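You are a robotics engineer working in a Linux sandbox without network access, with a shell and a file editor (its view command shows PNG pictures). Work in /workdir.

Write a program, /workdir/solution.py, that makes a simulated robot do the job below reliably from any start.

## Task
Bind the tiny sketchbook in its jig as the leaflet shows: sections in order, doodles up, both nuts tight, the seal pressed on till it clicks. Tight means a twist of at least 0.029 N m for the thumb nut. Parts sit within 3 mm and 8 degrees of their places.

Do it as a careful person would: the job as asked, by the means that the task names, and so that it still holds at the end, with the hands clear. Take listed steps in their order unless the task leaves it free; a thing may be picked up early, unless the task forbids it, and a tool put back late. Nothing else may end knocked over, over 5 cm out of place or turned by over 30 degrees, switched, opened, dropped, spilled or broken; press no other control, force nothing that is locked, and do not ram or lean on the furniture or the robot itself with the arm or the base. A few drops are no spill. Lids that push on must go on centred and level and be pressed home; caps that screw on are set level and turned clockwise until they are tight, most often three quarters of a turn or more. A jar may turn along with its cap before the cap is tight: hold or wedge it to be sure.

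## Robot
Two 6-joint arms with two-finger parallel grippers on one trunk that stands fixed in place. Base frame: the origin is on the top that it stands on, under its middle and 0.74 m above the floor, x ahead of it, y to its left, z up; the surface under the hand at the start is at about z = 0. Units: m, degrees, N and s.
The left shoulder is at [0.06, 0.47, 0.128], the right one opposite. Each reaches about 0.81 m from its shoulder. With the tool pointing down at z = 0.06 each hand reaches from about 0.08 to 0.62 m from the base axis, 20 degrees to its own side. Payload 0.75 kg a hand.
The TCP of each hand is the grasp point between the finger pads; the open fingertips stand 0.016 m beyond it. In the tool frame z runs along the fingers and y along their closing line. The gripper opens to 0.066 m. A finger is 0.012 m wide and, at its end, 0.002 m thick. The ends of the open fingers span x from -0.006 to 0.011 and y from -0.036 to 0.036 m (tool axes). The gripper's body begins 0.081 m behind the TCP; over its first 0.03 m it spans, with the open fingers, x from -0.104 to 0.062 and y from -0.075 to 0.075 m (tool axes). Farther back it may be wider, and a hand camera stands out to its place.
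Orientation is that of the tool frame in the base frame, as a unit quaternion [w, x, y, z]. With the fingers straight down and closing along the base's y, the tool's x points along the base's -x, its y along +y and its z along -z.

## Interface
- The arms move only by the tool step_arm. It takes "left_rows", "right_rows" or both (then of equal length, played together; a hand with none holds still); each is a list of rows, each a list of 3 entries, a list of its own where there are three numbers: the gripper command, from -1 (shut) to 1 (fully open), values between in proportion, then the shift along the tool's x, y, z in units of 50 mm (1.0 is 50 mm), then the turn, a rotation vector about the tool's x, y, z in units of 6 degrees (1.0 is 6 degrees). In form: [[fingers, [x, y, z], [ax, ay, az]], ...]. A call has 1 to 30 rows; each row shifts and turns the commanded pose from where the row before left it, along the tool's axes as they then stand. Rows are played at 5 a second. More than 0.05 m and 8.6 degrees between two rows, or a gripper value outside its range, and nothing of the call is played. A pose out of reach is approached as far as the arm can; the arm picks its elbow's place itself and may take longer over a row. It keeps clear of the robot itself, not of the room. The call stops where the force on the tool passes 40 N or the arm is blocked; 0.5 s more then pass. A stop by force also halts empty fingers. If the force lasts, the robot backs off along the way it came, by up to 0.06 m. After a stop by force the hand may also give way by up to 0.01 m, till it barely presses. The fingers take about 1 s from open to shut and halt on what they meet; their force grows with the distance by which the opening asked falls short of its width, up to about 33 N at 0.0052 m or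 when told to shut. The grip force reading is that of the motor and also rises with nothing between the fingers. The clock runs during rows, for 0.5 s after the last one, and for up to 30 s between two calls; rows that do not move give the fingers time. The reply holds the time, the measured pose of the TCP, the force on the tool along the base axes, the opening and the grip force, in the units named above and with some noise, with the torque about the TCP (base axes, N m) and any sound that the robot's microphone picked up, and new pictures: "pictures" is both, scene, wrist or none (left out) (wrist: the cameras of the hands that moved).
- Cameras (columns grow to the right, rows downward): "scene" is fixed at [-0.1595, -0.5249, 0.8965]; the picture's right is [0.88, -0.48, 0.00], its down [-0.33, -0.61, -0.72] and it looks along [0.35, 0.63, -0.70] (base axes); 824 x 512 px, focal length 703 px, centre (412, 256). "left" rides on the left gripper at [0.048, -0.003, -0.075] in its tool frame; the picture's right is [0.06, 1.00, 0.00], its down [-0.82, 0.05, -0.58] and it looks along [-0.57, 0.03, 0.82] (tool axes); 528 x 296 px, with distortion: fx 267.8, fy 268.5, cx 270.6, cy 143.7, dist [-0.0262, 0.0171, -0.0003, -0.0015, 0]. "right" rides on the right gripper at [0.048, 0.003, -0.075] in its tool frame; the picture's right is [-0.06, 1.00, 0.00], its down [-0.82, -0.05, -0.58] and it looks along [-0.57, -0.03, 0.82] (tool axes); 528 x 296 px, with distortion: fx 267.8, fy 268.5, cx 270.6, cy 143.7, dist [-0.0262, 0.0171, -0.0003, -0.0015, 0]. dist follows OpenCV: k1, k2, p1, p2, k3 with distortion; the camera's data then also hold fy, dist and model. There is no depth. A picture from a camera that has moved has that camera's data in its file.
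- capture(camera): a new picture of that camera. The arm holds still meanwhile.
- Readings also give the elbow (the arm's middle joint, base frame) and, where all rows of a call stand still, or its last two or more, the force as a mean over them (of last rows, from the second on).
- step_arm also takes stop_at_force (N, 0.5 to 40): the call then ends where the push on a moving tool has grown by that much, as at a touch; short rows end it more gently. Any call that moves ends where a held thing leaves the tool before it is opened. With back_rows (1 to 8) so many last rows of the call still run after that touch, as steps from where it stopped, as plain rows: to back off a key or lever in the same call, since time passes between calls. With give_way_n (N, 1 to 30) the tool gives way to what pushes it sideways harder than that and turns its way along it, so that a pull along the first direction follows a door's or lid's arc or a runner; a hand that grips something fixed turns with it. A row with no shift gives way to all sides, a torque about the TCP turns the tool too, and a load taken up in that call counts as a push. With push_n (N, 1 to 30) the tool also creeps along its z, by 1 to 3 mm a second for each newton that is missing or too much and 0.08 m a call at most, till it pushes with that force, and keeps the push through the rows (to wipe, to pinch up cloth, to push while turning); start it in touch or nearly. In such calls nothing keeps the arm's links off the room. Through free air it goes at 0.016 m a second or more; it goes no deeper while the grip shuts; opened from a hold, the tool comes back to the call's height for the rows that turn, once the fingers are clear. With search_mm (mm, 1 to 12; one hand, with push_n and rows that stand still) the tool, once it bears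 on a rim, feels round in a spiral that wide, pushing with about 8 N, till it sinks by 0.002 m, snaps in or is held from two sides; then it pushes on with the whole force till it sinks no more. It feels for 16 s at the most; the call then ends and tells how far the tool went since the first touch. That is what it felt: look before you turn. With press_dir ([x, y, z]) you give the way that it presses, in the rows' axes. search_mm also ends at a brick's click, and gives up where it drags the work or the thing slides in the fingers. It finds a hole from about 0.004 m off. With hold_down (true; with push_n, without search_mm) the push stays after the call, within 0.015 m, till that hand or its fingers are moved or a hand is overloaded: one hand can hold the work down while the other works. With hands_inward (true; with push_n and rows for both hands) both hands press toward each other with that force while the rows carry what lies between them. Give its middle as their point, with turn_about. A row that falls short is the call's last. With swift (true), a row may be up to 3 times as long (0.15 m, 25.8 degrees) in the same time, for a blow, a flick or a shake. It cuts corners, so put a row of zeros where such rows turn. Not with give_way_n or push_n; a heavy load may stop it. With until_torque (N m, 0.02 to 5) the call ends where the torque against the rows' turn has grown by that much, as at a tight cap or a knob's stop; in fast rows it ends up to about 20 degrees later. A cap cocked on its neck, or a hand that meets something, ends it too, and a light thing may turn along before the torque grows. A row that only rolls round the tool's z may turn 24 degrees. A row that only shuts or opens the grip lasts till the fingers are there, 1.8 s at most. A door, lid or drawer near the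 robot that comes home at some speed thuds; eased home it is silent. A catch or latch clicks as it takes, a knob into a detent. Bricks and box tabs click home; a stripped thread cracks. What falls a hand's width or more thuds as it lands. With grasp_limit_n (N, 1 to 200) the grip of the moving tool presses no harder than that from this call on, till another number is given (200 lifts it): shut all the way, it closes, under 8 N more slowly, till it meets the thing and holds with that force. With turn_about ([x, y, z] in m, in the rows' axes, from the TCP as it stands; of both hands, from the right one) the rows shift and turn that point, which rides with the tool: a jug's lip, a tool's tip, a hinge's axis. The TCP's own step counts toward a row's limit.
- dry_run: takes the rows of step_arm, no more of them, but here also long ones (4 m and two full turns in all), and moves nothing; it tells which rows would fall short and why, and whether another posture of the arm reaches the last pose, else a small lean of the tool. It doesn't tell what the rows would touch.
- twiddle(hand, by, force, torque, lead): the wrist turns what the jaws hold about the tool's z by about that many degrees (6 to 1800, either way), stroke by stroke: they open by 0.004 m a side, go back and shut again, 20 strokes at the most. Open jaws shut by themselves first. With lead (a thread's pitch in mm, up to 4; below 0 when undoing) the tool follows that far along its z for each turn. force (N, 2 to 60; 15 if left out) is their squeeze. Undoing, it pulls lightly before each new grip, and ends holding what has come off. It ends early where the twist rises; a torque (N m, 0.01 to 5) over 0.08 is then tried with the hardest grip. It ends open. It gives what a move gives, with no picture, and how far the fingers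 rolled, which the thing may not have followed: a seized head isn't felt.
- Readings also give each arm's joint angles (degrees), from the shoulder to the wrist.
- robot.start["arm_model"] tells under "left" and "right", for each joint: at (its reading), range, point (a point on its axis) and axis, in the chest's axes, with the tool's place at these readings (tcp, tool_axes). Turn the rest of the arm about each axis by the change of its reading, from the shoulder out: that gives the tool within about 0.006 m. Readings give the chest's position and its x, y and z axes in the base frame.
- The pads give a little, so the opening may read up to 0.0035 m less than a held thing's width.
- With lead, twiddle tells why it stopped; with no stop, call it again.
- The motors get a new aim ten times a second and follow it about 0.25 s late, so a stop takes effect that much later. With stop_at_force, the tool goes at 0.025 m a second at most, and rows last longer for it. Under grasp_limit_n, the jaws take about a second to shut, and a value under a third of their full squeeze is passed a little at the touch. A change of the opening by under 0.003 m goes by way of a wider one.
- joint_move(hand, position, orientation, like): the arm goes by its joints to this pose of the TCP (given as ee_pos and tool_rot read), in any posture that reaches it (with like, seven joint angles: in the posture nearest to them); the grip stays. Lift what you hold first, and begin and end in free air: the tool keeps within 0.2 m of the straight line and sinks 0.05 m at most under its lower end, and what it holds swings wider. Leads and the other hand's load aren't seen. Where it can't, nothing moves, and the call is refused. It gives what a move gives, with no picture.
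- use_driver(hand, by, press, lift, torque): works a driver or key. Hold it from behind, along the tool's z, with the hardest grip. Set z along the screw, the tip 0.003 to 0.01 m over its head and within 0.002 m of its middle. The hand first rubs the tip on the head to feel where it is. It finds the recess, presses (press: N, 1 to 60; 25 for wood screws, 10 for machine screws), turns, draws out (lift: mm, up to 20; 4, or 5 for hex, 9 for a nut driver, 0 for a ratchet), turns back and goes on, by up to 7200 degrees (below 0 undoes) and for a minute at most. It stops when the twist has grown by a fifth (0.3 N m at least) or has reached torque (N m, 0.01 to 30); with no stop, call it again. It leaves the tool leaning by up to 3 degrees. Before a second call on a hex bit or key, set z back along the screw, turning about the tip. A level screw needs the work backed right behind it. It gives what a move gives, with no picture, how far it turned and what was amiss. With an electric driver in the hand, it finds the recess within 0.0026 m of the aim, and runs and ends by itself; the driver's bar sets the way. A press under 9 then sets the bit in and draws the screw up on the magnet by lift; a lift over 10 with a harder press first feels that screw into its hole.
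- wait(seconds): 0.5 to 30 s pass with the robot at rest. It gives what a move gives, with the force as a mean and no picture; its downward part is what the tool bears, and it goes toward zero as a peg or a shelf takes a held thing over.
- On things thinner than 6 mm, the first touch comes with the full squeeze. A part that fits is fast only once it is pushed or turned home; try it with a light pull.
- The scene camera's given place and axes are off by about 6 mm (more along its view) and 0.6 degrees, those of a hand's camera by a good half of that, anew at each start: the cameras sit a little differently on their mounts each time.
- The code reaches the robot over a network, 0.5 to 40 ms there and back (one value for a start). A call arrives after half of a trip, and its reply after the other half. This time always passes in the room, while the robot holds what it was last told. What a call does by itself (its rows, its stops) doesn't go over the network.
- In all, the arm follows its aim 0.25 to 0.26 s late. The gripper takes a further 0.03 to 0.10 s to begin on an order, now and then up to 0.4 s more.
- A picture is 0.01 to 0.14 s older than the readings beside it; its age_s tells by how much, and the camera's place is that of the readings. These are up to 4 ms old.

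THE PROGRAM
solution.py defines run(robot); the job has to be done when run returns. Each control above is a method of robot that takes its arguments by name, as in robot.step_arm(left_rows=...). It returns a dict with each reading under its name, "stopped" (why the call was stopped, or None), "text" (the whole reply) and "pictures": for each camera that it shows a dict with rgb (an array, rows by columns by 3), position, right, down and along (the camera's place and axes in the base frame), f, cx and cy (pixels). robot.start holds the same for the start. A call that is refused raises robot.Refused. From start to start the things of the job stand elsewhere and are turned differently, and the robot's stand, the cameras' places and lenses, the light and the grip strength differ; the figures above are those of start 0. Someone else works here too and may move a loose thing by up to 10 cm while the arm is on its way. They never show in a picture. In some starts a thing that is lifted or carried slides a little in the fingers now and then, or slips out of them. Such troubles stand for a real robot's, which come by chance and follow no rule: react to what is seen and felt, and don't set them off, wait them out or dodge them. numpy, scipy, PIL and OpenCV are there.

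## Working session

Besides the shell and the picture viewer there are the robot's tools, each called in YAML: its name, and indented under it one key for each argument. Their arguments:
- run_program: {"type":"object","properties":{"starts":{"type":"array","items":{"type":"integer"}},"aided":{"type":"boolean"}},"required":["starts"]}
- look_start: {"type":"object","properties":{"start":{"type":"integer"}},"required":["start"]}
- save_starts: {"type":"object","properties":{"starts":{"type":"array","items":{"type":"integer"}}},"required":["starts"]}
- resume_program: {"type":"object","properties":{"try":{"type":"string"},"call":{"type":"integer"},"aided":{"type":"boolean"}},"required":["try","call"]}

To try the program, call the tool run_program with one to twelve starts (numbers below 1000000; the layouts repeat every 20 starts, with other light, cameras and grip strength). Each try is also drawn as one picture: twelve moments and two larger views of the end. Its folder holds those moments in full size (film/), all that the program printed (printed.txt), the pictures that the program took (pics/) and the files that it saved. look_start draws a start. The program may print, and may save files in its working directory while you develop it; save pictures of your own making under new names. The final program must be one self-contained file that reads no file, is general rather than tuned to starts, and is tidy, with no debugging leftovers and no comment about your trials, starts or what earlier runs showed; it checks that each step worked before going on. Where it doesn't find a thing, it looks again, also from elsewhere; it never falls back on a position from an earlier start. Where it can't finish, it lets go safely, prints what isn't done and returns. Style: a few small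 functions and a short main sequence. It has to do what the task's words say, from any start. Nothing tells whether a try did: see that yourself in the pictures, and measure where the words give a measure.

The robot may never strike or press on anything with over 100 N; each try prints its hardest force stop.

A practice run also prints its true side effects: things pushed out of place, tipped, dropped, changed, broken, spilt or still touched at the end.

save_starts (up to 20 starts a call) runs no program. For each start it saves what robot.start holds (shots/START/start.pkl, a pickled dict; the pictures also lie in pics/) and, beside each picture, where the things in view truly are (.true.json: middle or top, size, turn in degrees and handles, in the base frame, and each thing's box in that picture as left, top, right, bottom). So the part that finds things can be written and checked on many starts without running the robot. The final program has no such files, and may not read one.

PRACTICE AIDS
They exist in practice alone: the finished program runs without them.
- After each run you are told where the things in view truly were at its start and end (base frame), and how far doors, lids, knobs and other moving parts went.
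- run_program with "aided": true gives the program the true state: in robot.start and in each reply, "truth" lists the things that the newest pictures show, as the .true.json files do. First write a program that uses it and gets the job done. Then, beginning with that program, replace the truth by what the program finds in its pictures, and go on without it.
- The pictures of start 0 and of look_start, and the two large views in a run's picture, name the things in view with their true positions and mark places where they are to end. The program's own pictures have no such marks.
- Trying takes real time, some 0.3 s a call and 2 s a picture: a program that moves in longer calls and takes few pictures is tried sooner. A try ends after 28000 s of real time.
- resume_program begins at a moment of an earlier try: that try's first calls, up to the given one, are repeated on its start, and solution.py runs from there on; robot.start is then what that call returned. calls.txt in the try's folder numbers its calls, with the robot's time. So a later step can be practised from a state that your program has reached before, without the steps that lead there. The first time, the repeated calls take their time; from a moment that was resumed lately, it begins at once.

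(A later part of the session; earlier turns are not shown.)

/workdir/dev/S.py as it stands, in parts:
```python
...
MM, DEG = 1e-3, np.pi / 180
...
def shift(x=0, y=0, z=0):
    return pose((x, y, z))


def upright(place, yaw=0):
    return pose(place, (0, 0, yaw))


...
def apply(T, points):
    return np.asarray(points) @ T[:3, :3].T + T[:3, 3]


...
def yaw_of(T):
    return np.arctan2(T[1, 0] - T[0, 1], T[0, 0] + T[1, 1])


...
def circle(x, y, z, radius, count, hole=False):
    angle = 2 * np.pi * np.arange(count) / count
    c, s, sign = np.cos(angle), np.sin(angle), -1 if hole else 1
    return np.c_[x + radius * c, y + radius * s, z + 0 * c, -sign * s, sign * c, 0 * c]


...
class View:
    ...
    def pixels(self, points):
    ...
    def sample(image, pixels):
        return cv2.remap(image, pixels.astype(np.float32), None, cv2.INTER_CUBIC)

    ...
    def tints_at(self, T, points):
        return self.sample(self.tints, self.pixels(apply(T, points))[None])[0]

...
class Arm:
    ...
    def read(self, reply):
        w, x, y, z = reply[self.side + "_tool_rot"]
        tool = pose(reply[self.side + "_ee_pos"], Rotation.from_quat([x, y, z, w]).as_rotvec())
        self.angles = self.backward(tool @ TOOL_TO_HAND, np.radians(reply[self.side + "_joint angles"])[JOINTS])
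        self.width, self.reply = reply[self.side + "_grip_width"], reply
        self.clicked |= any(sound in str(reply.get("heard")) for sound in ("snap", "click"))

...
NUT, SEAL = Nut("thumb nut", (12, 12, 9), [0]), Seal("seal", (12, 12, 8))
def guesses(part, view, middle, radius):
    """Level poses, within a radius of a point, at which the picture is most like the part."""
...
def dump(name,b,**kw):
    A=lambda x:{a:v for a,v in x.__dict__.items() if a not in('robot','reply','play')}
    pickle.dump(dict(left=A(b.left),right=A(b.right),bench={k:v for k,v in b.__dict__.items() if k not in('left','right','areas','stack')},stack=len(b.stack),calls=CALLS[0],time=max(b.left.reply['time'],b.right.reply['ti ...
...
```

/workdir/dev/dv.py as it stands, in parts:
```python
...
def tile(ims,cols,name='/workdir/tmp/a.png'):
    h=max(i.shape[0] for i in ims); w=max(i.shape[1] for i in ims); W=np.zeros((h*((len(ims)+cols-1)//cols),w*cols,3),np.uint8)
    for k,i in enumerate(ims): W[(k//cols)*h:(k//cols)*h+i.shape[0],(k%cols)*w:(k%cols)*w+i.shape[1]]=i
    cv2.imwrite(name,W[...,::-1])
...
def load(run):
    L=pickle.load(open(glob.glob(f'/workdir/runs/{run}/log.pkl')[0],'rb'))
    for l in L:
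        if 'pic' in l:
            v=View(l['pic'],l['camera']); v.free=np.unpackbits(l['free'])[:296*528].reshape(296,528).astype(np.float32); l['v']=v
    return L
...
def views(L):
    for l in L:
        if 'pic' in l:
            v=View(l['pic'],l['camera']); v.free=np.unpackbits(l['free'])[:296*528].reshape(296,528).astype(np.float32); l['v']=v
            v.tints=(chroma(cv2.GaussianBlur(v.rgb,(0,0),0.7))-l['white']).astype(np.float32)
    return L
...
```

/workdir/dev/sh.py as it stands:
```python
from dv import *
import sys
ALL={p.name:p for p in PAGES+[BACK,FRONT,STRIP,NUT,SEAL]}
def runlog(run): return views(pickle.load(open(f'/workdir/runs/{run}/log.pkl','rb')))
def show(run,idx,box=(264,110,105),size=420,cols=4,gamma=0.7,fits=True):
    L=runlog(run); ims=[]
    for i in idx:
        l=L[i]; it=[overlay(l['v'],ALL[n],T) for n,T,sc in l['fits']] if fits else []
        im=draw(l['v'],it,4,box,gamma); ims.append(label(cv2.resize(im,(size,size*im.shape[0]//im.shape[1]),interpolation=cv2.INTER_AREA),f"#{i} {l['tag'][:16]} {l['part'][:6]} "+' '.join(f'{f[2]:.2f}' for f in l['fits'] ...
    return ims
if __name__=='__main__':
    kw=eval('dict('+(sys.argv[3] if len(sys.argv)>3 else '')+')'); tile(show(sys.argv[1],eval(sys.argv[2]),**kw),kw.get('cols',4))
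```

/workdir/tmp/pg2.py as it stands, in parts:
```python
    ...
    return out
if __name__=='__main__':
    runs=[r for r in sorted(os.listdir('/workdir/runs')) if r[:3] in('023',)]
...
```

View /workdir/tmp/a.png

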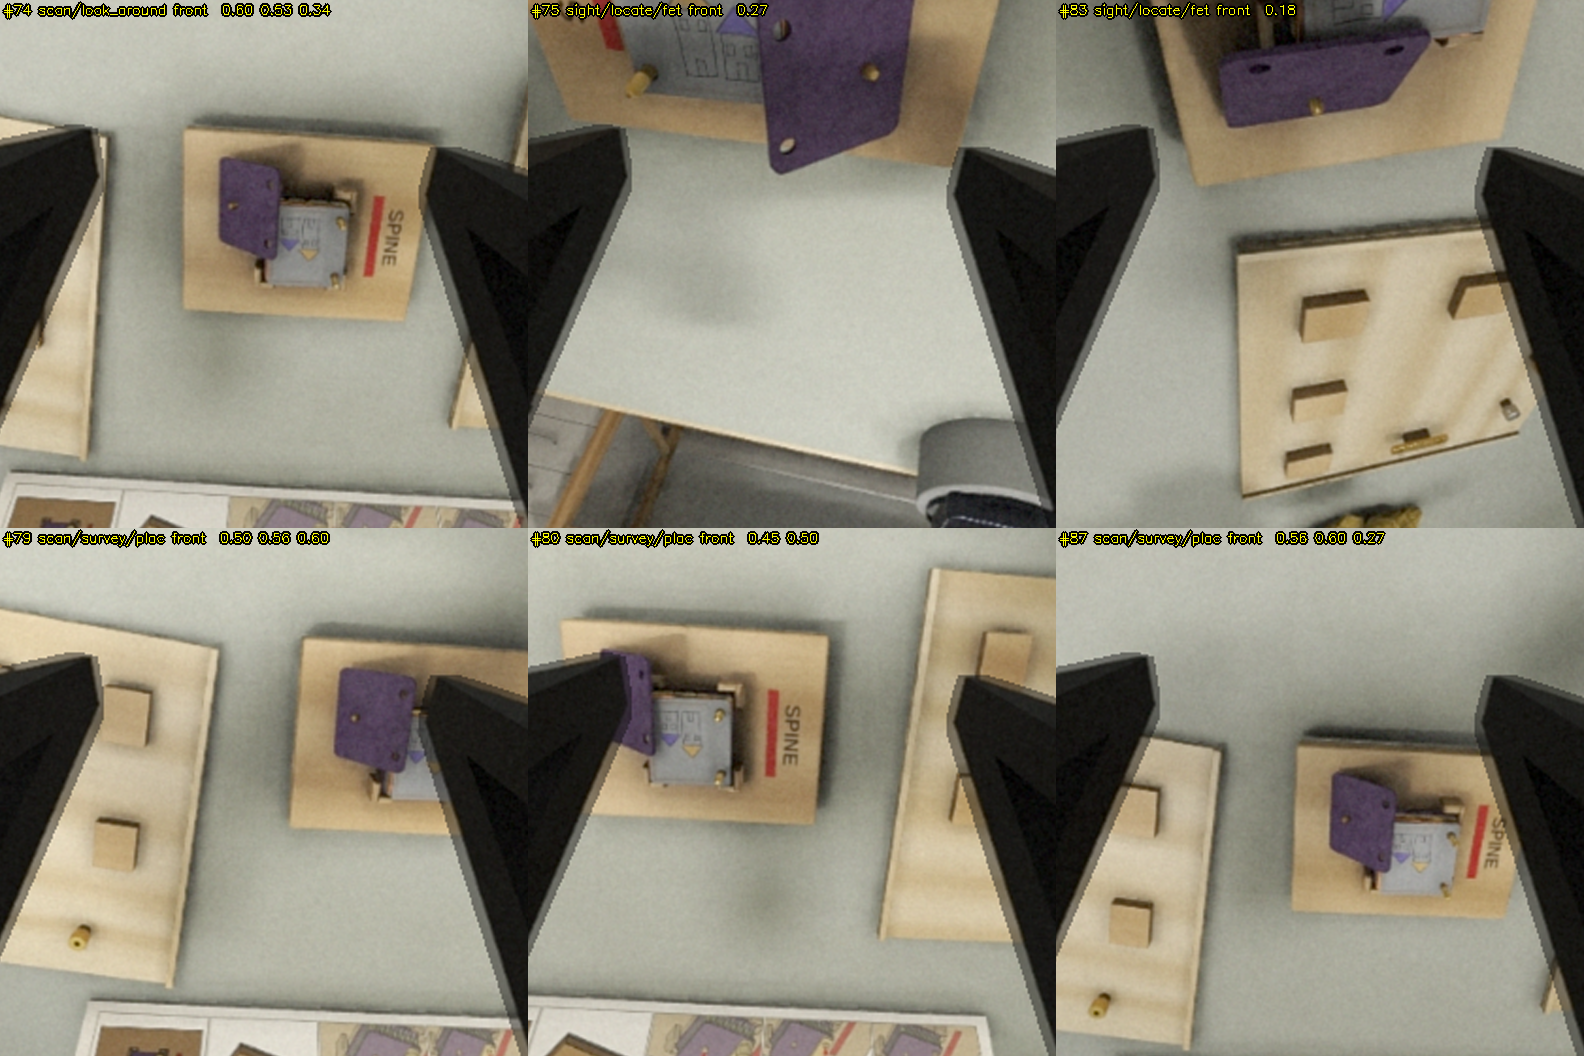

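```bash
cd /workdir; python - <<'EOF'
import json,glob,cv2
print(cv2.__version__, hasattr(cv2,'approxPolyN'))
for s in (3,14):
    f=glob.glob(f'/workdir/shots/{s}/pics/*scene*.true.json')[0]
    d=json.load(open(f)); d=d if isinstance(d,list) else d.get('things',d)
    print([t for t in d if t['name']=='back cover'])
EOF
for s in 73 74 75; do echo == $s; awk '/STATE thumb2/{f=1} f' runs/029_start$s/log.txt | grep -v "move . to \[ *280\." | grep -B14 -A1 TROUBLE | cut -c1-150; done; cat dev/dv.py | head -40
```

```text
4.12.0 True
[{'name': 'back cover', 'centre': [0.266, 0.486, 0.03], 'size': [0.044, 0.05, 0.026], 'yaw': 136.0, 'tilt': 0, 'foot_top_z': [0.017, 0.043], 'box': [292, 221, 319, 244]}]
[{'name': 'back cover', 'centre': [0.308, 0.446, 0.025], 'size': [0.044, 0.05, 0.026], 'yaw': -147.0, 'tilt': 14, 'foot_top_z': [0.006, 0.044], 'box': [219, 232, 250, 255]}]
== 73
  spot seal [514.3 524.5  10.6] [ 0. -0.  0.] score 0.22
  sighted None
  c830 move l to [529.  168.1  50.8] [ 0.  0. -0.] err [ 1.2 -0.   1.9] [-0.1 -0.2  0.2] F [-5.4  3.  -1.2] w 65.9
#122 look left sight/locate/fetch seal t=1382
  spot seal [515.2 160.2  14.4] [ 0.  0. -0.] score 0.46
  c833 move l to [499.  168.1  50.8] [ 0.  0. -0.] err [-0.6 -0.8 -3.7] [-0.   0.1 -0.1] F [ 3.2 -2.7 -2.3] w 65.9
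#123 look left sight/locate/fetch seal t=1386
  spot seal [519.2 160.   13.3] [-0.  0. -0.] score 0.57
  sighted [516.5 165.5  26.2] [0. 0. 0.]
  c836 fingers 26 -> 26.1 grip 0.1 z 46.6
  c837 move l to [516.5 161.5  28.2] [0. 0. 0.] err [1.  1.  1.8] [-0.  -0.2  0.2] F [ 3.9 -1.9 -0.8] w 26.1
  c838 move l to [516.5 161.5  26.4] [0. 0. 0.] err [-0.9  0.9 -0.6] [0.  0.  0.2] F [-0.3  0.2 -2.7] w 26.1
  c841 settle err [-0.6  0.1  1.2] [-0.1 -0.1  0.3]
  c842 fingers 0 -> 0.0 grip 5.1 z 30.2
TROUBLE the fingers closed on something else or on nothing
  c844 fingers 12 -> 12.1 grip 0.0 z 30.4
== 74
  spot seal [405.2 586.1  13.8] [ 0. -0.  0.] score 0.39
  sighted [415.  585.1   0. ] [0. 0. 0.]
  c695 move l to [435.  586.1  37. ] [0. 0. 0.] err [-0.7 -0.6 -0.9] [-0.1 -0.  -0. ] F [-5.7 -1.7 -2.7] w 65.5
#84 look left sight/locate/fetch seal t=1165
  spot seal [426.4 591.3   0.9] [-0. -0. -0.] score 0.41
  c698 move l to [405.  586.1  37. ] [0. 0. 0.] err [-1.  -1.3 -2.1] [-0.   0.2  0.1] F [ 0.7 -0.7 -3. ] w 65.5
#85 look left sight/locate/fetch seal t=1169
  spot seal [424.5 591.1   0.3] [-0. -0.  0.] score 0.46
  sighted [424.6 590.9   0. ] [0. 0. 0.]
  c701 fingers 26 -> 26.2 grip 0.1 z 35.1
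  c702 move l to [424.6 588.9  -3. ] [0. 0. 0.] err [ 0.2  0.5 -0.4] [-0.1 -0.   0.1] F [ 2.5  2.3 -2.3] w 26.2
  c703 move l to [424.6 588.9  -1.4] [0. 0. 0.] err [1.5 0.9 1. ] [ 0.1 -0.3  0.1] F [5.8 2.2 0.2] w 26.2
  c705 settle err [-0.2  0.2 -0.2] [-0.  -0.1  0.3]
  c706 fingers 0 -> 0.0 grip 2.4 z -1.2
TROUBLE the fingers closed on something else or on nothing
  c708 fingers 12 -> 12.0 grip 0.0 z -1.1
== 75
  c703 move l to [129.6  53.5  37. ] [  0.    0.  -14.8] err [-1.1  0.1  0.1] [0.  0.  0.1] F [-0.7  8.2 -2.6] w 65.8
#85 look left sight/locate/fetch seal t=1179
  spot seal [138.4  51.7  -6.4] [ 0.  0. -0.] score 0.56
  sighted [138.3  51.3   0. ] [0. 0. 0.]
  c706 fingers 26 -> 25.9 grip 0.0 z 37.3
  c707 move l to [138.3  49.3  -3. ] [0. 0. 0.] err [0.2 0.1 4.3] [-0.1  0.2 -0.2] F [0.3 1.1 5.9] w 25.9
  c708 move l to [138.3  49.3   3.3] [0. 0. 0.] err [ 0.1 -0.5 -0.3] [-0.   0.1  0.1] F [-1.3  0.6 -1.1] w 25.9
  c708 settle err [ 0.1 -0.5 -0.3] [-0.   0.1  0.1]
  c709 fingers 0 -> 11.5 grip 8.3 z 3.0
  held [ 0.   2.9 -1.7] [0. 0. 0.]
  c710 move l to [138.3  49.3  22. ] [0. 0. 0.] err [-0.7  0.8 -2.5] [ 0.3  0.1 -0. ] F [ 0.4  0.8 -2.9] w 11.5
  c711 move l to [320.2 139.4  66.9] [-0.   0.  -0.3] err [ 1.7  0.4 -0.1] [-0.1  0.   0.1] F [ 1.  -1.2  1. ] w 11.5
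#86 look left measure/enter/dip seal t=1194
  fit seal [321.9 143.1  65.1] [-0.1  0.  -0.2] score 0.19
TROUBLE the seal has shifted in the fingers
  c714 move l to [321.9 139.7  78.8] [-0.1  0.  -0.2] err [ 0.2 -1.1 -2.2] [-0.   0.2 -0. ] F [ 6.  -7.2  1. ] w 11.5
from S import *
import pickle
np.set_printoptions(precision=3,suppress=True,linewidth=170)
class Fake:
    def __init__(s,st): s.start=st
def draw(v,items,sc=2,box=None,gamma=1):
    rgb=255*(v.rgb/255)**gamma*(0.6+0.4*v.free[...,None])
    im=cv2.resize(rgb.astype(np.uint8),None,fx=sc,fy=sc,interpolation=cv2.INTER_CUBIC)
    for uv,col in items:
        for u in uv:
            if np.all(np.abs(u)<2000): cv2.circle(im,tuple(np.round(((u+0.5)*sc-0.5)*8).astype(int)),8,col,-1,cv2.LINE_AA,3)
    if box is not None:
        x,y,r=box; x=int(np.clip(x,r,528-r)); y=int(np.clip(y,r,296-r)); im=im[int((y-r)*sc):int((y+r)*sc),int((x-r)*sc):int((x+r)*sc)]
    return np.ascontiguousarray(im)
def label(im,t):
    cv2.putText(im,t,(3,14),cv2.FONT_HERSHEY_SIMPLEX,0.45,(0,0,0),3); cv2.putText(im,t,(3,14),cv2.FONT_HERSHEY_SIMPLEX,0.45,(255,255,0),1); return im
def tile(ims,cols,name='/workdir/tmp/a.png'):
    h=max(i.shape[0] for i in ims); w=max(i.shape[1] for i in ims); W=np.zeros((h*((len(ims)+cols-1)//cols),w*cols,3),np.uint8)
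    for k,i in enumerate(ims): W[(k//cols)*h:(k//cols)*h+i.shape[0],(k%cols)*w:(k%cols)*w+i.shape[1]]=i
    cv2.imwrite(name,W[...,::-1])
def fmt(T):
    x=vector(T); return f'{np.round(x[:3]*1e3,1)} {np.round(x[3:]/DEG,1)}'
import glob
def load(run):
    L=pickle.load(open(glob.glob(f'/workdir/runs/{run}/log.pkl')[0],'rb'))
    for l in L:
        if 'pic' in l:
            v=View(l['pic'],l['camera']); v.free=np.unpackbits(l['free'])[:296*528].reshape(296,528).astype(np.float32); l['v']=v
    return L
RUNS=['009_start12']+[f'010_start{s}' for s in(19,21,24,25,28,34,37)]
def recal(run,verbose=False):
    L=load(run); A={h:Arm(Fake(L[0]['start']),h) for h in('left','right')}; S=[]; jig=None; sc=[]
    for l in L:
        if l['tag'] in('jig','first'):
            a=A[l['side']]; l['v'].camera=a.forward(l['angles'])[0]@a.mount; T=sight_jig(l['v'],jig)
            if T is not None:
                S.append((a,l['angles'],inverse(l['v'].camera)@T)); jig=levelled(T) if jig is None else jig
                sc.append(round(l['v'].fit(JIG_EDGES,T,spread(1,1,1,1),(1.5,))[1],2))
            else: sc.append(None)
    m={h:a.mount for h,a in A.items()}
```

```bash
cd /workdir; for s in 73 74; do echo == $s; awk '/STATE thumb2/{f=1} f' runs/029_start$s/log.txt | grep "^#\|spot\|sighted\|TROUBLE" | sed 's/look //; s/locate.*seal//; s/\[ *-\?0\. *-\?0\. *-\?0\.\]//' | paste -sd' ' | sed 's/ #/\n#/g' | cut -c1-140; done; python - <<'EOF'
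import pickle,numpy as np
for s in (70,71,73,74,75,76,78,79,80,81,82,83):
    L=pickle.load(open(f'/workdir/runs/029_start{s}/log.pkl','rb'))
    print(s,[(i,l['side'][0],np.round(T[:2,3]*1e3).astype(int).tolist(),round(float(sc),2)) for i,l in enumerate(L) if 'scan' in l['tag'] for n,T,sc in l['fits'] if n=='seal' and sc>0.2][:9])
EOF
```

```text
== 73
#74 right sight/ t=1097   spot seal [ 418.1 -201.6   13.4]  score 0.74
#75 right sight/ t=1100   spot seal [ 419.1 -202.    12.6]  score 0.84   sighted [ 419.  -200.4    9.3] 
#76 left sight/ t=1137   spot seal [139.1  49.7  -2.4]  score 0.59
#77 left sight/ t=1141   spot seal [143.4  47.9  -6.8]  score 0.63   sighted [142.5  54.4  11.2] 
#78 right sight/ t=1152   spot seal [137.6  42.   14.3]  score 0.69
#79 right sight/ t=1155   spot seal [121.6  37.1  15.9]  score 0.38   sighted [131.5  27.8  53.3] 
#80 right sight/ t=1158   spot seal [135.1  39.8  14.8]  score 0.43
#81 right sight/ t=1161   spot seal [141.7  39.1  14.6]  score 0.44   sighted [141.7  45.3   0. ] 
#82 left scan/look_around/places/ t=1174
#83 right sight/ t=1183   spot seal [124.1  66.3   7.5]  score 0.48
#84 right sight/ t=1186   spot seal [126.9  76.8   6.1]  score 0.26   sighted None
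#85 right sight/ t=1193   spot seal [ 247.6 -254.9   14.5]  score 0.38
#86 right sight/ t=1196   spot seal [ 251.1 -251.8   13.8]  score 0.20   sighted None
#87 left sight/ t=1204   spot seal [314.7 442.   13.3]  score 0.27   sighted None
#88 right scan/survey/places/ t=1211
#89 right scan/survey/places/ t=1216
#90 left scan/survey/places/ t=1225
#91 left scan/survey/places/ t=1229
#92 left scan/survey/places/ t=1232
#93 left scan/survey/places/ t=1236
#94 left scan/survey/places/ t=1241
#95 right sight/ t=1248   spot seal [137.2  43.5  12.2]  score 0.69
#96 right sight/ t=1251   spot seal [117.4  38.6   7.6]  score 0.45   sighted [129.6  27.1  55.6] 
#97 right sight/ t=1254   spot seal [139.9  15.3  15.2]  score 0.34   sighted None
#98 left sight/ t=1263   spot seal [186.1 621.2  15.2]  score 0.28   sighted None
#99 left sight/ t=1268   spot seal [367.3 494.3  15.4]  score 0.47
#100 left sight/ t=1271   spot seal [366.6 495.2  18.6]  score 0.52   sighted [366.3 495.3  19.2] 
#101 left sight/ t=1275   spot seal [360.9 503.7  13.1]  score 0.45
#102 left sight/ t=1278   spot seal [362.2 513.4  12. ]  score 0.51   sighted [362.4 511.   23.7] 
#103 left sight/ t=1282   spot seal [409.7 523.3  15.9]  score 0.49
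#104 left sight/ t=1285   spot seal [411.2 527.6  22. ]  score 0.28   sighted None
#105 right scan/survey/places/ t=1291
#106 right scan/survey/places/ t=1295
#107 left scan/survey/places/ t=1305
#108 left scan/survey/places/ t=1308
#109 left scan/survey/places/ t=1312
#110 left scan/survey/places/ t=1316
#111 left scan/survey/places/ t=1320
#112 right sight/ t=1326   spot seal [138.5  41.8  12. ]  score 0.72
#113 right sight/ t=1329   spot seal [156.5  41.9  13.9]  score 0.46   sighted [157.1  46.3   0. ] 
#114 left sight/ t=1340   spot seal [166.5  62.4  -0.2]  score 0.49
#115 left sight/ t=1343   spot seal [176.3  48.1  -1. ]  score 0.39   sighted [167.6  65.5  34.6] 
#116 right sight/ t=1353   spot seal [141.3  44.   15.3]  score 0.88
#117 right sight/ t=1356   spot seal [144.5  44.4  13.9]  score 0.80   sighted [141.3  47.1   0. ] 
#118 left sight/ t=1366   spot seal [309.  247.8  11.3]  score 0.44
#119 left sight/ t=1369   sighted None
#120 left sight/ t=1374   spot seal [524.9 511.1  13. ]  score 0.37
#121 left sight/ t=1377   spot seal [514.3 524.5  10.6]  score 0.22   sighted None
#122 left sight/ t=1382   spot seal [515.2 160.2  14.4]  score 0.46
#123 left sight/ t=1386   spot seal [519.2 160.   13.3]  score 0.57   sighted [516.5 165.5  26.2]  TROUBLE the fingers closed on something e
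#124 left sight/ t=1405   spot seal [544.6 161.3  14.4]  score 0.46
#125 left sight/ t=1408   spot seal [543.4 152.5  13.7]  score 0.42   sighted [549.4 152.1   0. ] 
#126 left sight/ t=1413   spot seal [529.1 164.   -0.4]  score 0.48
#127 left sight/ t=1416   spot seal [518.9 173.2   5.1]  score 0.56   sighted [557.  215.4 194. ] 
#128 left sight/ t=1422   spot seal [536.8 177.4  14.2]  score 0.36
#129 left sight/ t=1426   spot seal [543.6 192.1  13.5]  score 0.28   sighted None
#130 left scan/look_around/places/ t=1436
#131 right sight/ t=1446   spot seal [138.8  40.6  11.9]  score 0.51
#132 right sight/ t=1448   spot seal [156.2  45.2  12.4]  score 0.45   sighted [156.4  47.9   0. ] 
#133 left sight/ t=1458   spot seal [141.8  50.3   0.6]  score 0.73
#134 left sight/ t=1461   spot seal [139.8  51.7   0.2]  score 0.41   sighted [139.8  50.9   0. ] 
#135 left sight/ t=1465   spot seal [142.7  50.8  -0.4]  score 0.68
#136 left sight/ t=1469   spot seal [139.6  50.5  -2.1]  score 0.62   sighted [139.4  51.1   0. ] 
#137 left measure/enter/dip seal t=1484
#138 left measure/enter/dip seal t=1493
#139 left measure/enter/dip seal t=1514
#140 left inspect/press/install seal t=1543
== 74
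#80 right sight/ t=1142   spot seal [ 481.7 -152.2   12.5]  score 0.28   sighted None
#81 right sight/ t=1154   spot seal [204.9 160.   13.7]  score 0.32   sighted None
#82 left sight/ t=1159   spot seal [421.8 598.7  13.9]  score 0.38
#83 left sight/ t=1162   spot seal [405.2 586.1  13.8]  score 0.39   sighted [415.  585.1   0. ] 
#84 left sight/ t=1165   spot seal [426.4 591.3   0.9]  score 0.41
#85 left sight/ t=1169   spot seal [424.5 591.1   0.3]  score 0.46   sighted [424.6 590.9   0. ]  TROUBLE the fingers closed on something el
#86 left sight/ t=1191   spot seal [388.8 591.4   0.9]  score 0.32   sighted None
#87 left scan/look_around/places/ t=1197
#88 right sight/ t=1206   spot seal [ 437.6 -141.2   11.9]  score 0.66
#89 right sight/ t=1209   spot seal [ 437.4 -141.6   11.3]  score 0.75   sighted [ 437.4 -141.9   12.8] 
#90 left sight/ t=1247   spot seal [142.   50.1  -3.2]  score 0.79
#91 left sight/ t=1251   spot seal [141.6  49.3  -3. ]  score 0.80   sighted [140.7  50.8   0. ] 
#92 left measure/enter/dip seal t=1268
#93 left inspect/press/install seal t=1293
70 []
71 [(57, 'r', [303, 100], 0.5), (57, 'r', [300, 98], 0.49), (57, 'r', [287, 88], 0.52), (58, 'r', [442, -224], 0.41), (59, 'l', [318, 118], 0.38), (59, 'l', [300, 88], 0.32), (59, 'l', [289, 105], 0.4), (60, 'l', [307, 87], 0.45), (60, 'l', [304, 91], 0.38)]
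73 [(10, 'r', [417, -199], 0.53), (10, 'r', [244, -33], 0.27), (11, 'r', [413, -199], 0.61), (11, 'r', [284, -247], 0.47), (12, 'l', [247, 36], 0.3), (12, 'l', [247, 36], 0.3), (13, 'l', [253, 160], 0.25), (13, 'l', [250, 149], 0.24), (13, 'l', [253, 160], 0.25)]
74 [(10, 'r', [435, -135], 0.43), (10, 'r', [435, -135], 0.43), (11, 'r', [435, -136], 0.59), (11, 'r', [435, -136], 0.59), (12, 'l', [228, 161], 0.55), (12, 'l', [228, 161], 0.55), (13, 'l', [275, 35], 0.31), (13, 'l', [250, 90], 0.32), (13, 'l', [275, 35], 0.31)]
75 [(10, 'r', [428, -144], 0.78), (69, 'l', [225, 148], 0.35), (91, 'l', [141, 45], 0.77)]
76 [(20, 'r', [460, 20], 0.35), (21, 'r', [412, -147], 0.47), (22, 'l', [321, 65], 0.43), (22, 'l', [317, 66], 0.42), (23, 'l', [279, 70], 0.35), (23, 'l', [275, 72], 0.34), (24, 'l', [126, 432], 0.45), (25, 'l', [131, 491], 0.35), (26, 'l', [253, 532], 0.59)]
78 [(10, 'r', [395, -140], 0.87)]
79 [(10, 'r', [433, -133], 0.51), (11, 'r', [434, -133], 0.5), (12, 'l', [250, 30], 0.33), (13, 'l', [281, 62], 0.31), (13, 'l', [251, 90], 0.3), (14, 'l', [350, 225], 0.3), (14, 'l', [344, 225], 0.3), (15, 'l', [245, 302], 0.52), (16, 'l', [166, 578], 0.39)]
80 [(10, 'r', [409, -140], 0.66), (11, 'r', [406, -138], 0.72)]
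81 [(10, 'r', [432, -187], 0.69), (11, 'r', [433, -192], 0.39), (12, 'l', [43, 9], 0.38), (13, 'l', [380, -13], 0.31), (13, 'l', [314, 62], 0.32), (14, 'l', [298, 244], 0.27), (14, 'l', [352, 223], 0.24), (15, 'l', [159, 501], 0.41), (16, 'l', [220, 690], 0.35)]
82 [(24, 'r', [314, -3], 0.29), (25, 'r', [439, -143], 0.38), (26, 'l', [274, 26], 0.36), (27, 'l', [245, 218], 0.28), (27, 'l', [246, 206], 0.35), (28, 'l', [141, 441], 0.42), (29, 'l', [116, 448], 0.4), (30, 'l', [297, 536], 0.52), (100, 'r', [438, -143], 0.84)]
83 [(29, 'r', [304, -15], 0.25), (30, 'r', [414, -162], 0.48), (31, 'l', [255, 215], 0.26), (32, 'l', [317, 287], 0.49), (32, 'l', [247, 97], 0.32), (33, 'l', [362, 303], 0.31), (33, 'l', [335, 226], 0.26), (34, 'l', [138, 527], 0.41), (35, 'l', [121, 694], 0.34)]
```

```bash
cd /workdir/dev; python - <<'EOF'
from sh import *
ims=show('029_start73',[75,76,77,78,79,80,81,96,113,133,134,136],box=(264,75,75),size=260,fits=True)+show('029_start75',[84,85,86,87],box=(264,75,75),size=260)+show('029_start74',[80,88],box=(264,75,75),size=260)
tile(ims,6)
EOF
```

```text
(no output)
```

View /workdir/tmp/a.png

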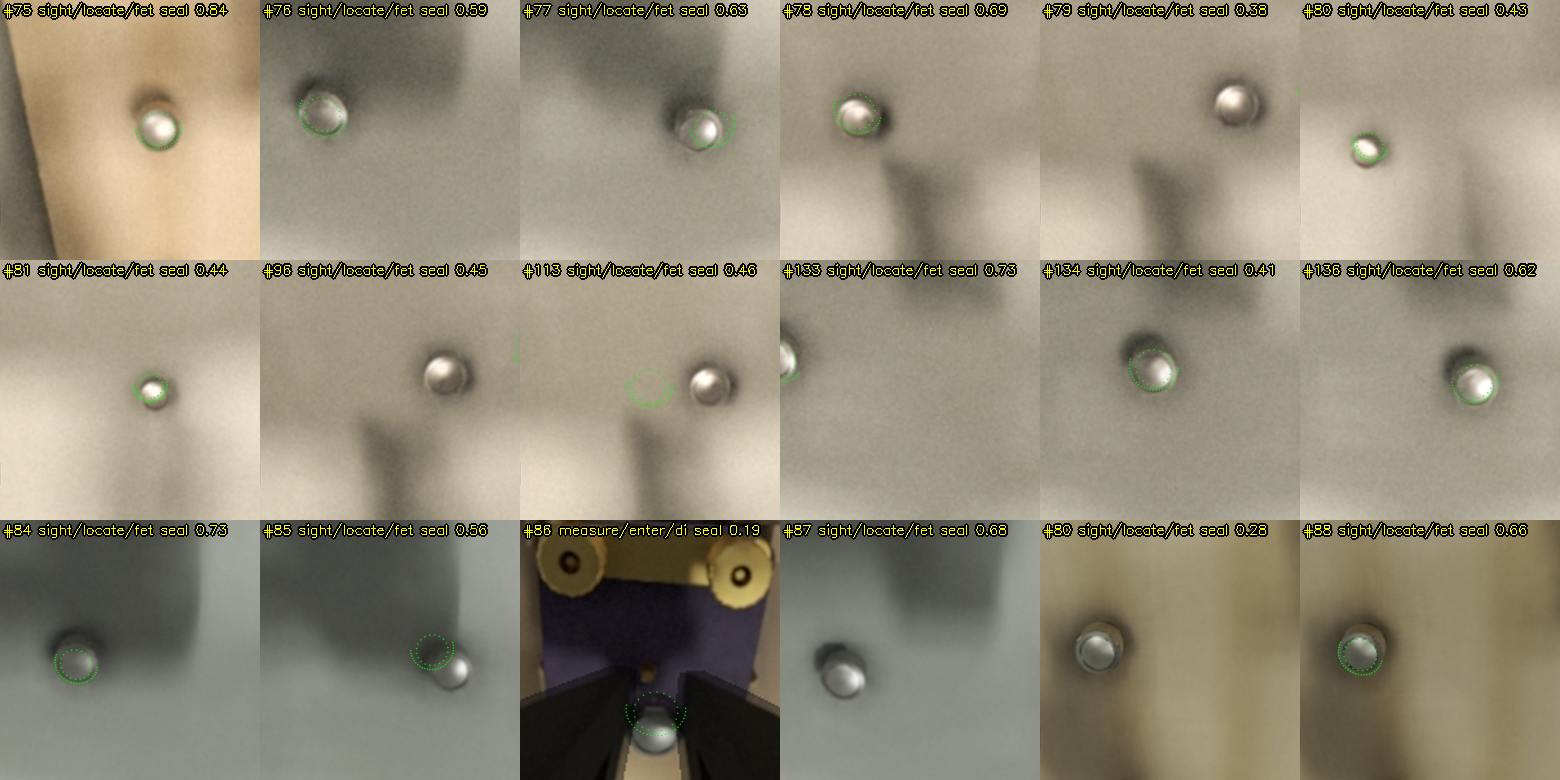

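```bash
cd /workdir/dev; grep -n "def views" -A12 dv.py; grep -n "def overlay" -A8 dv.py; cat > sealset.py <<'EOF'
from dv import *
import glob,re
D=[]
for d in sorted(glob.glob('/workdir/runs/02[13589]_*')):
    run=d.split('/')[-1]
    try: L=pickle.load(open(d+'/log.pkl','rb'))
    except Exception: continue
    txt=open(d+'/log.txt').read()
    for i,l in enumerate(L):
        if l.get('part')=='seal' or ('scan' in l['tag'] and l['side']=='right' and i<32):
            D.append(dict(run=run,i=i,**{k:l[k] for k in ('tag','part','side','pic','camera','free','white','hand','width','fits')}))
pickle.dump(D,open('/workdir/tmp/sealset.pkl','wb'))
import collections; print(collections.Counter((l['tag'].split('/')[0],l['side']) for l in D))
EOF
python sealset.py; nproc; free -g | head -2
```

```text
47:def views(L):
48-    for l in L:
49-        if 'pic' in l:
50-            v=View(l['pic'],l['camera']); v.free=np.unpackbits(l['free'])[:296*528].reshape(296,528).astype(np.float32); l['v']=v
51-            v.tints=(chroma(cv2.GaussianBlur(v.rgb,(0,0),0.7))-l['white']).astype(np.float32)
52-    return L
53-def data(run):
54-    L,jig=pickle.load(open(f'/workdir/tmp/{run}.pkl','rb')); return views(L),jig
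55-def overlay(v,part,T,col=(0,255,0)): return (v.pixels(apply(T,part.edges(apply(inverse(T),v.camera[:3,3]))[:,:3])),col)
56-def levelled(T): return upright(T[:3,3],yaw_of(T))
55:def overlay(v,part,T,col=(0,255,0)): return (v.pixels(apply(T,part.edges(apply(inverse(T),v.camera[:3,3]))[:,:3])),col)
56-def levelled(T): return upright(T[:3,3],yaw_of(T))
Counter({('sight', 'left'): 164, ('scan', 'right'): 117, ('sight', 'right'): 117, ('measure', 'left'): 61, ('scan', 'left'): 57, ('inspect', 'left'): 28})
2
               total        used        free      shared  buff/cache   available
Mem:               3           0           1           0           2           3
```

```bash
cd /workdir/dev; cat > seal2.py <<'EOF'
from dv import *
from numpy.lib.stride_tricks import sliding_window_view as slide
D=pickle.load(open('/workdir/tmp/sealset.pkl','rb'))
def V(l): return views([dict(l)])[0]['v']
def rounds(view,T,lo=3.6,hi=6.8,floor=0.002,pitch=0.4,z=7):
    n=int(hi/pitch)+1; m=8
    g=np.arange(-n-m,n+m+1)*pitch*MM; x,y=np.meshgrid(g,g)
    light=view.sample(view.tints[...,2],view.pixels(apply(T,np.dstack([x,y,0*x+z*MM]))))
    slope=np.dot(np.dstack(np.gradient(light,pitch)),[1j,1])
    spot=(x+1j*y)[m:-m,m:-m]; ring=(np.abs(spot)>lo*MM)&(np.abs(spot)<hi*MM)
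    sect=np.array([ring&((np.angle(spot)//(np.pi/4))%8==k) for k in range(8)]).astype(float); sect/=sect.sum((1,2),keepdims=True)
    W=slide(slope,spot.shape); rad=np.real((W*np.exp(-1j*np.angle(spot)))**2)
    num=np.einsum('abij,kij->abk',rad,sect); den=np.einsum('abij,kij->abk',np.abs(W)**2,sect)+floor
    S=np.exp(np.log(np.clip(num/den,0.05,1)).mean(-1)); a,b=np.unravel_index(S.argmax(),S.shape)
    return T@shift((b-m)*pitch*MM,(a-m)*pitch*MM),S.max()
def cands(v,middle,radius,n=8):
    c=SEAL.could_be; SEAL.could_be=lambda v,T:True
    try: return guesses(SEAL,v,middle,radius)[:n]
    finally: del SEAL.could_be
def dome(v,T): return v.tints_at(T,circle(0,0,7.5*MM,2*MM,12)[:,:3]).mean(0)
def crop(v,T,text,size=120,r=11):
    g=np.linspace(-r,r,size)*MM; x,y=np.meshgrid(g,-g); B=upright(T[:3,3],yaw_of(v.camera))
    im=np.clip(255*(np.clip(v.sample(v.rgb,v.pixels(apply(B,np.dstack([x,y,0*x+7*MM])))),0,255)/255)**0.8,0,255).astype(np.uint8)
    for a in np.arange(0,6.28,0.39): cv2.circle(im,(int(round(size/2+6.05*size/2/r*np.cos(a))),int(round(size/2+6.05*size/2/r*np.sin(a)))),0,(0,255,0),-1)
    cv2.putText(im,text,(1,9),cv2.FONT_HERSHEY_SIMPLEX,0.33,(255,255,0),1); return im
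if __name__=='__main__':
    out=[]
    for k,l in enumerate(D):
        if not l['tag'].startswith('sight'): continue
        v=V(l); h=l['hand']; z=0 if (h[0,3]<0.23) else 0.013
        mid=np.r_[apply(h,(0,0,-0.035))[:2],z]
        f=sorted([rounds(v,T) for T in cands(v,mid,0.05)],key=lambda f:-f[1])
        if f: out.append((k,f[0][0],f[0][1],f[1][1] if len(f)>1 else 0,dome(v,f[0][0]),max([s for _,_,s in l['fits']]+[0])))
    pickle.dump(out,open('/workdir/tmp/seal_out.pkl','wb'))
    out.sort(key=lambda o:-o[2]); print(len(out), np.round([o[2] for o in out],2)[::5])
    sel=out[:200:2] if len(out)>150 else out
    tile([crop(V(D[k]),T,f'{k} {s:.2f} {d[0]:.2f} {d[1]:.2f}') for k,T,s,s2,d,old in out[::max(1,len(out)//104)][:117]],13)
EOF
time python seal2.py
```

```text
281 [0.93 0.9  0.89 0.88 0.88 0.88 0.87 0.87 0.87 0.87 0.86 0.86 0.85 0.85 0.85 0.85 0.84 0.84 0.83 0.83 0.82 0.82 0.81 0.81 0.81 0.8  0.79 0.79 0.79 0.78 0.77 0.76 0.75
 0.73 0.72 0.71 0.68 0.63 0.59 0.52 0.49 0.43 0.39 0.36 0.33 0.32 0.32 0.3  0.29 0.28 0.27 0.25 0.24 0.22 0.2  0.19 0.1 ]
real	0m22.849s
user	0m22.776s
sys	0m0.260s
```

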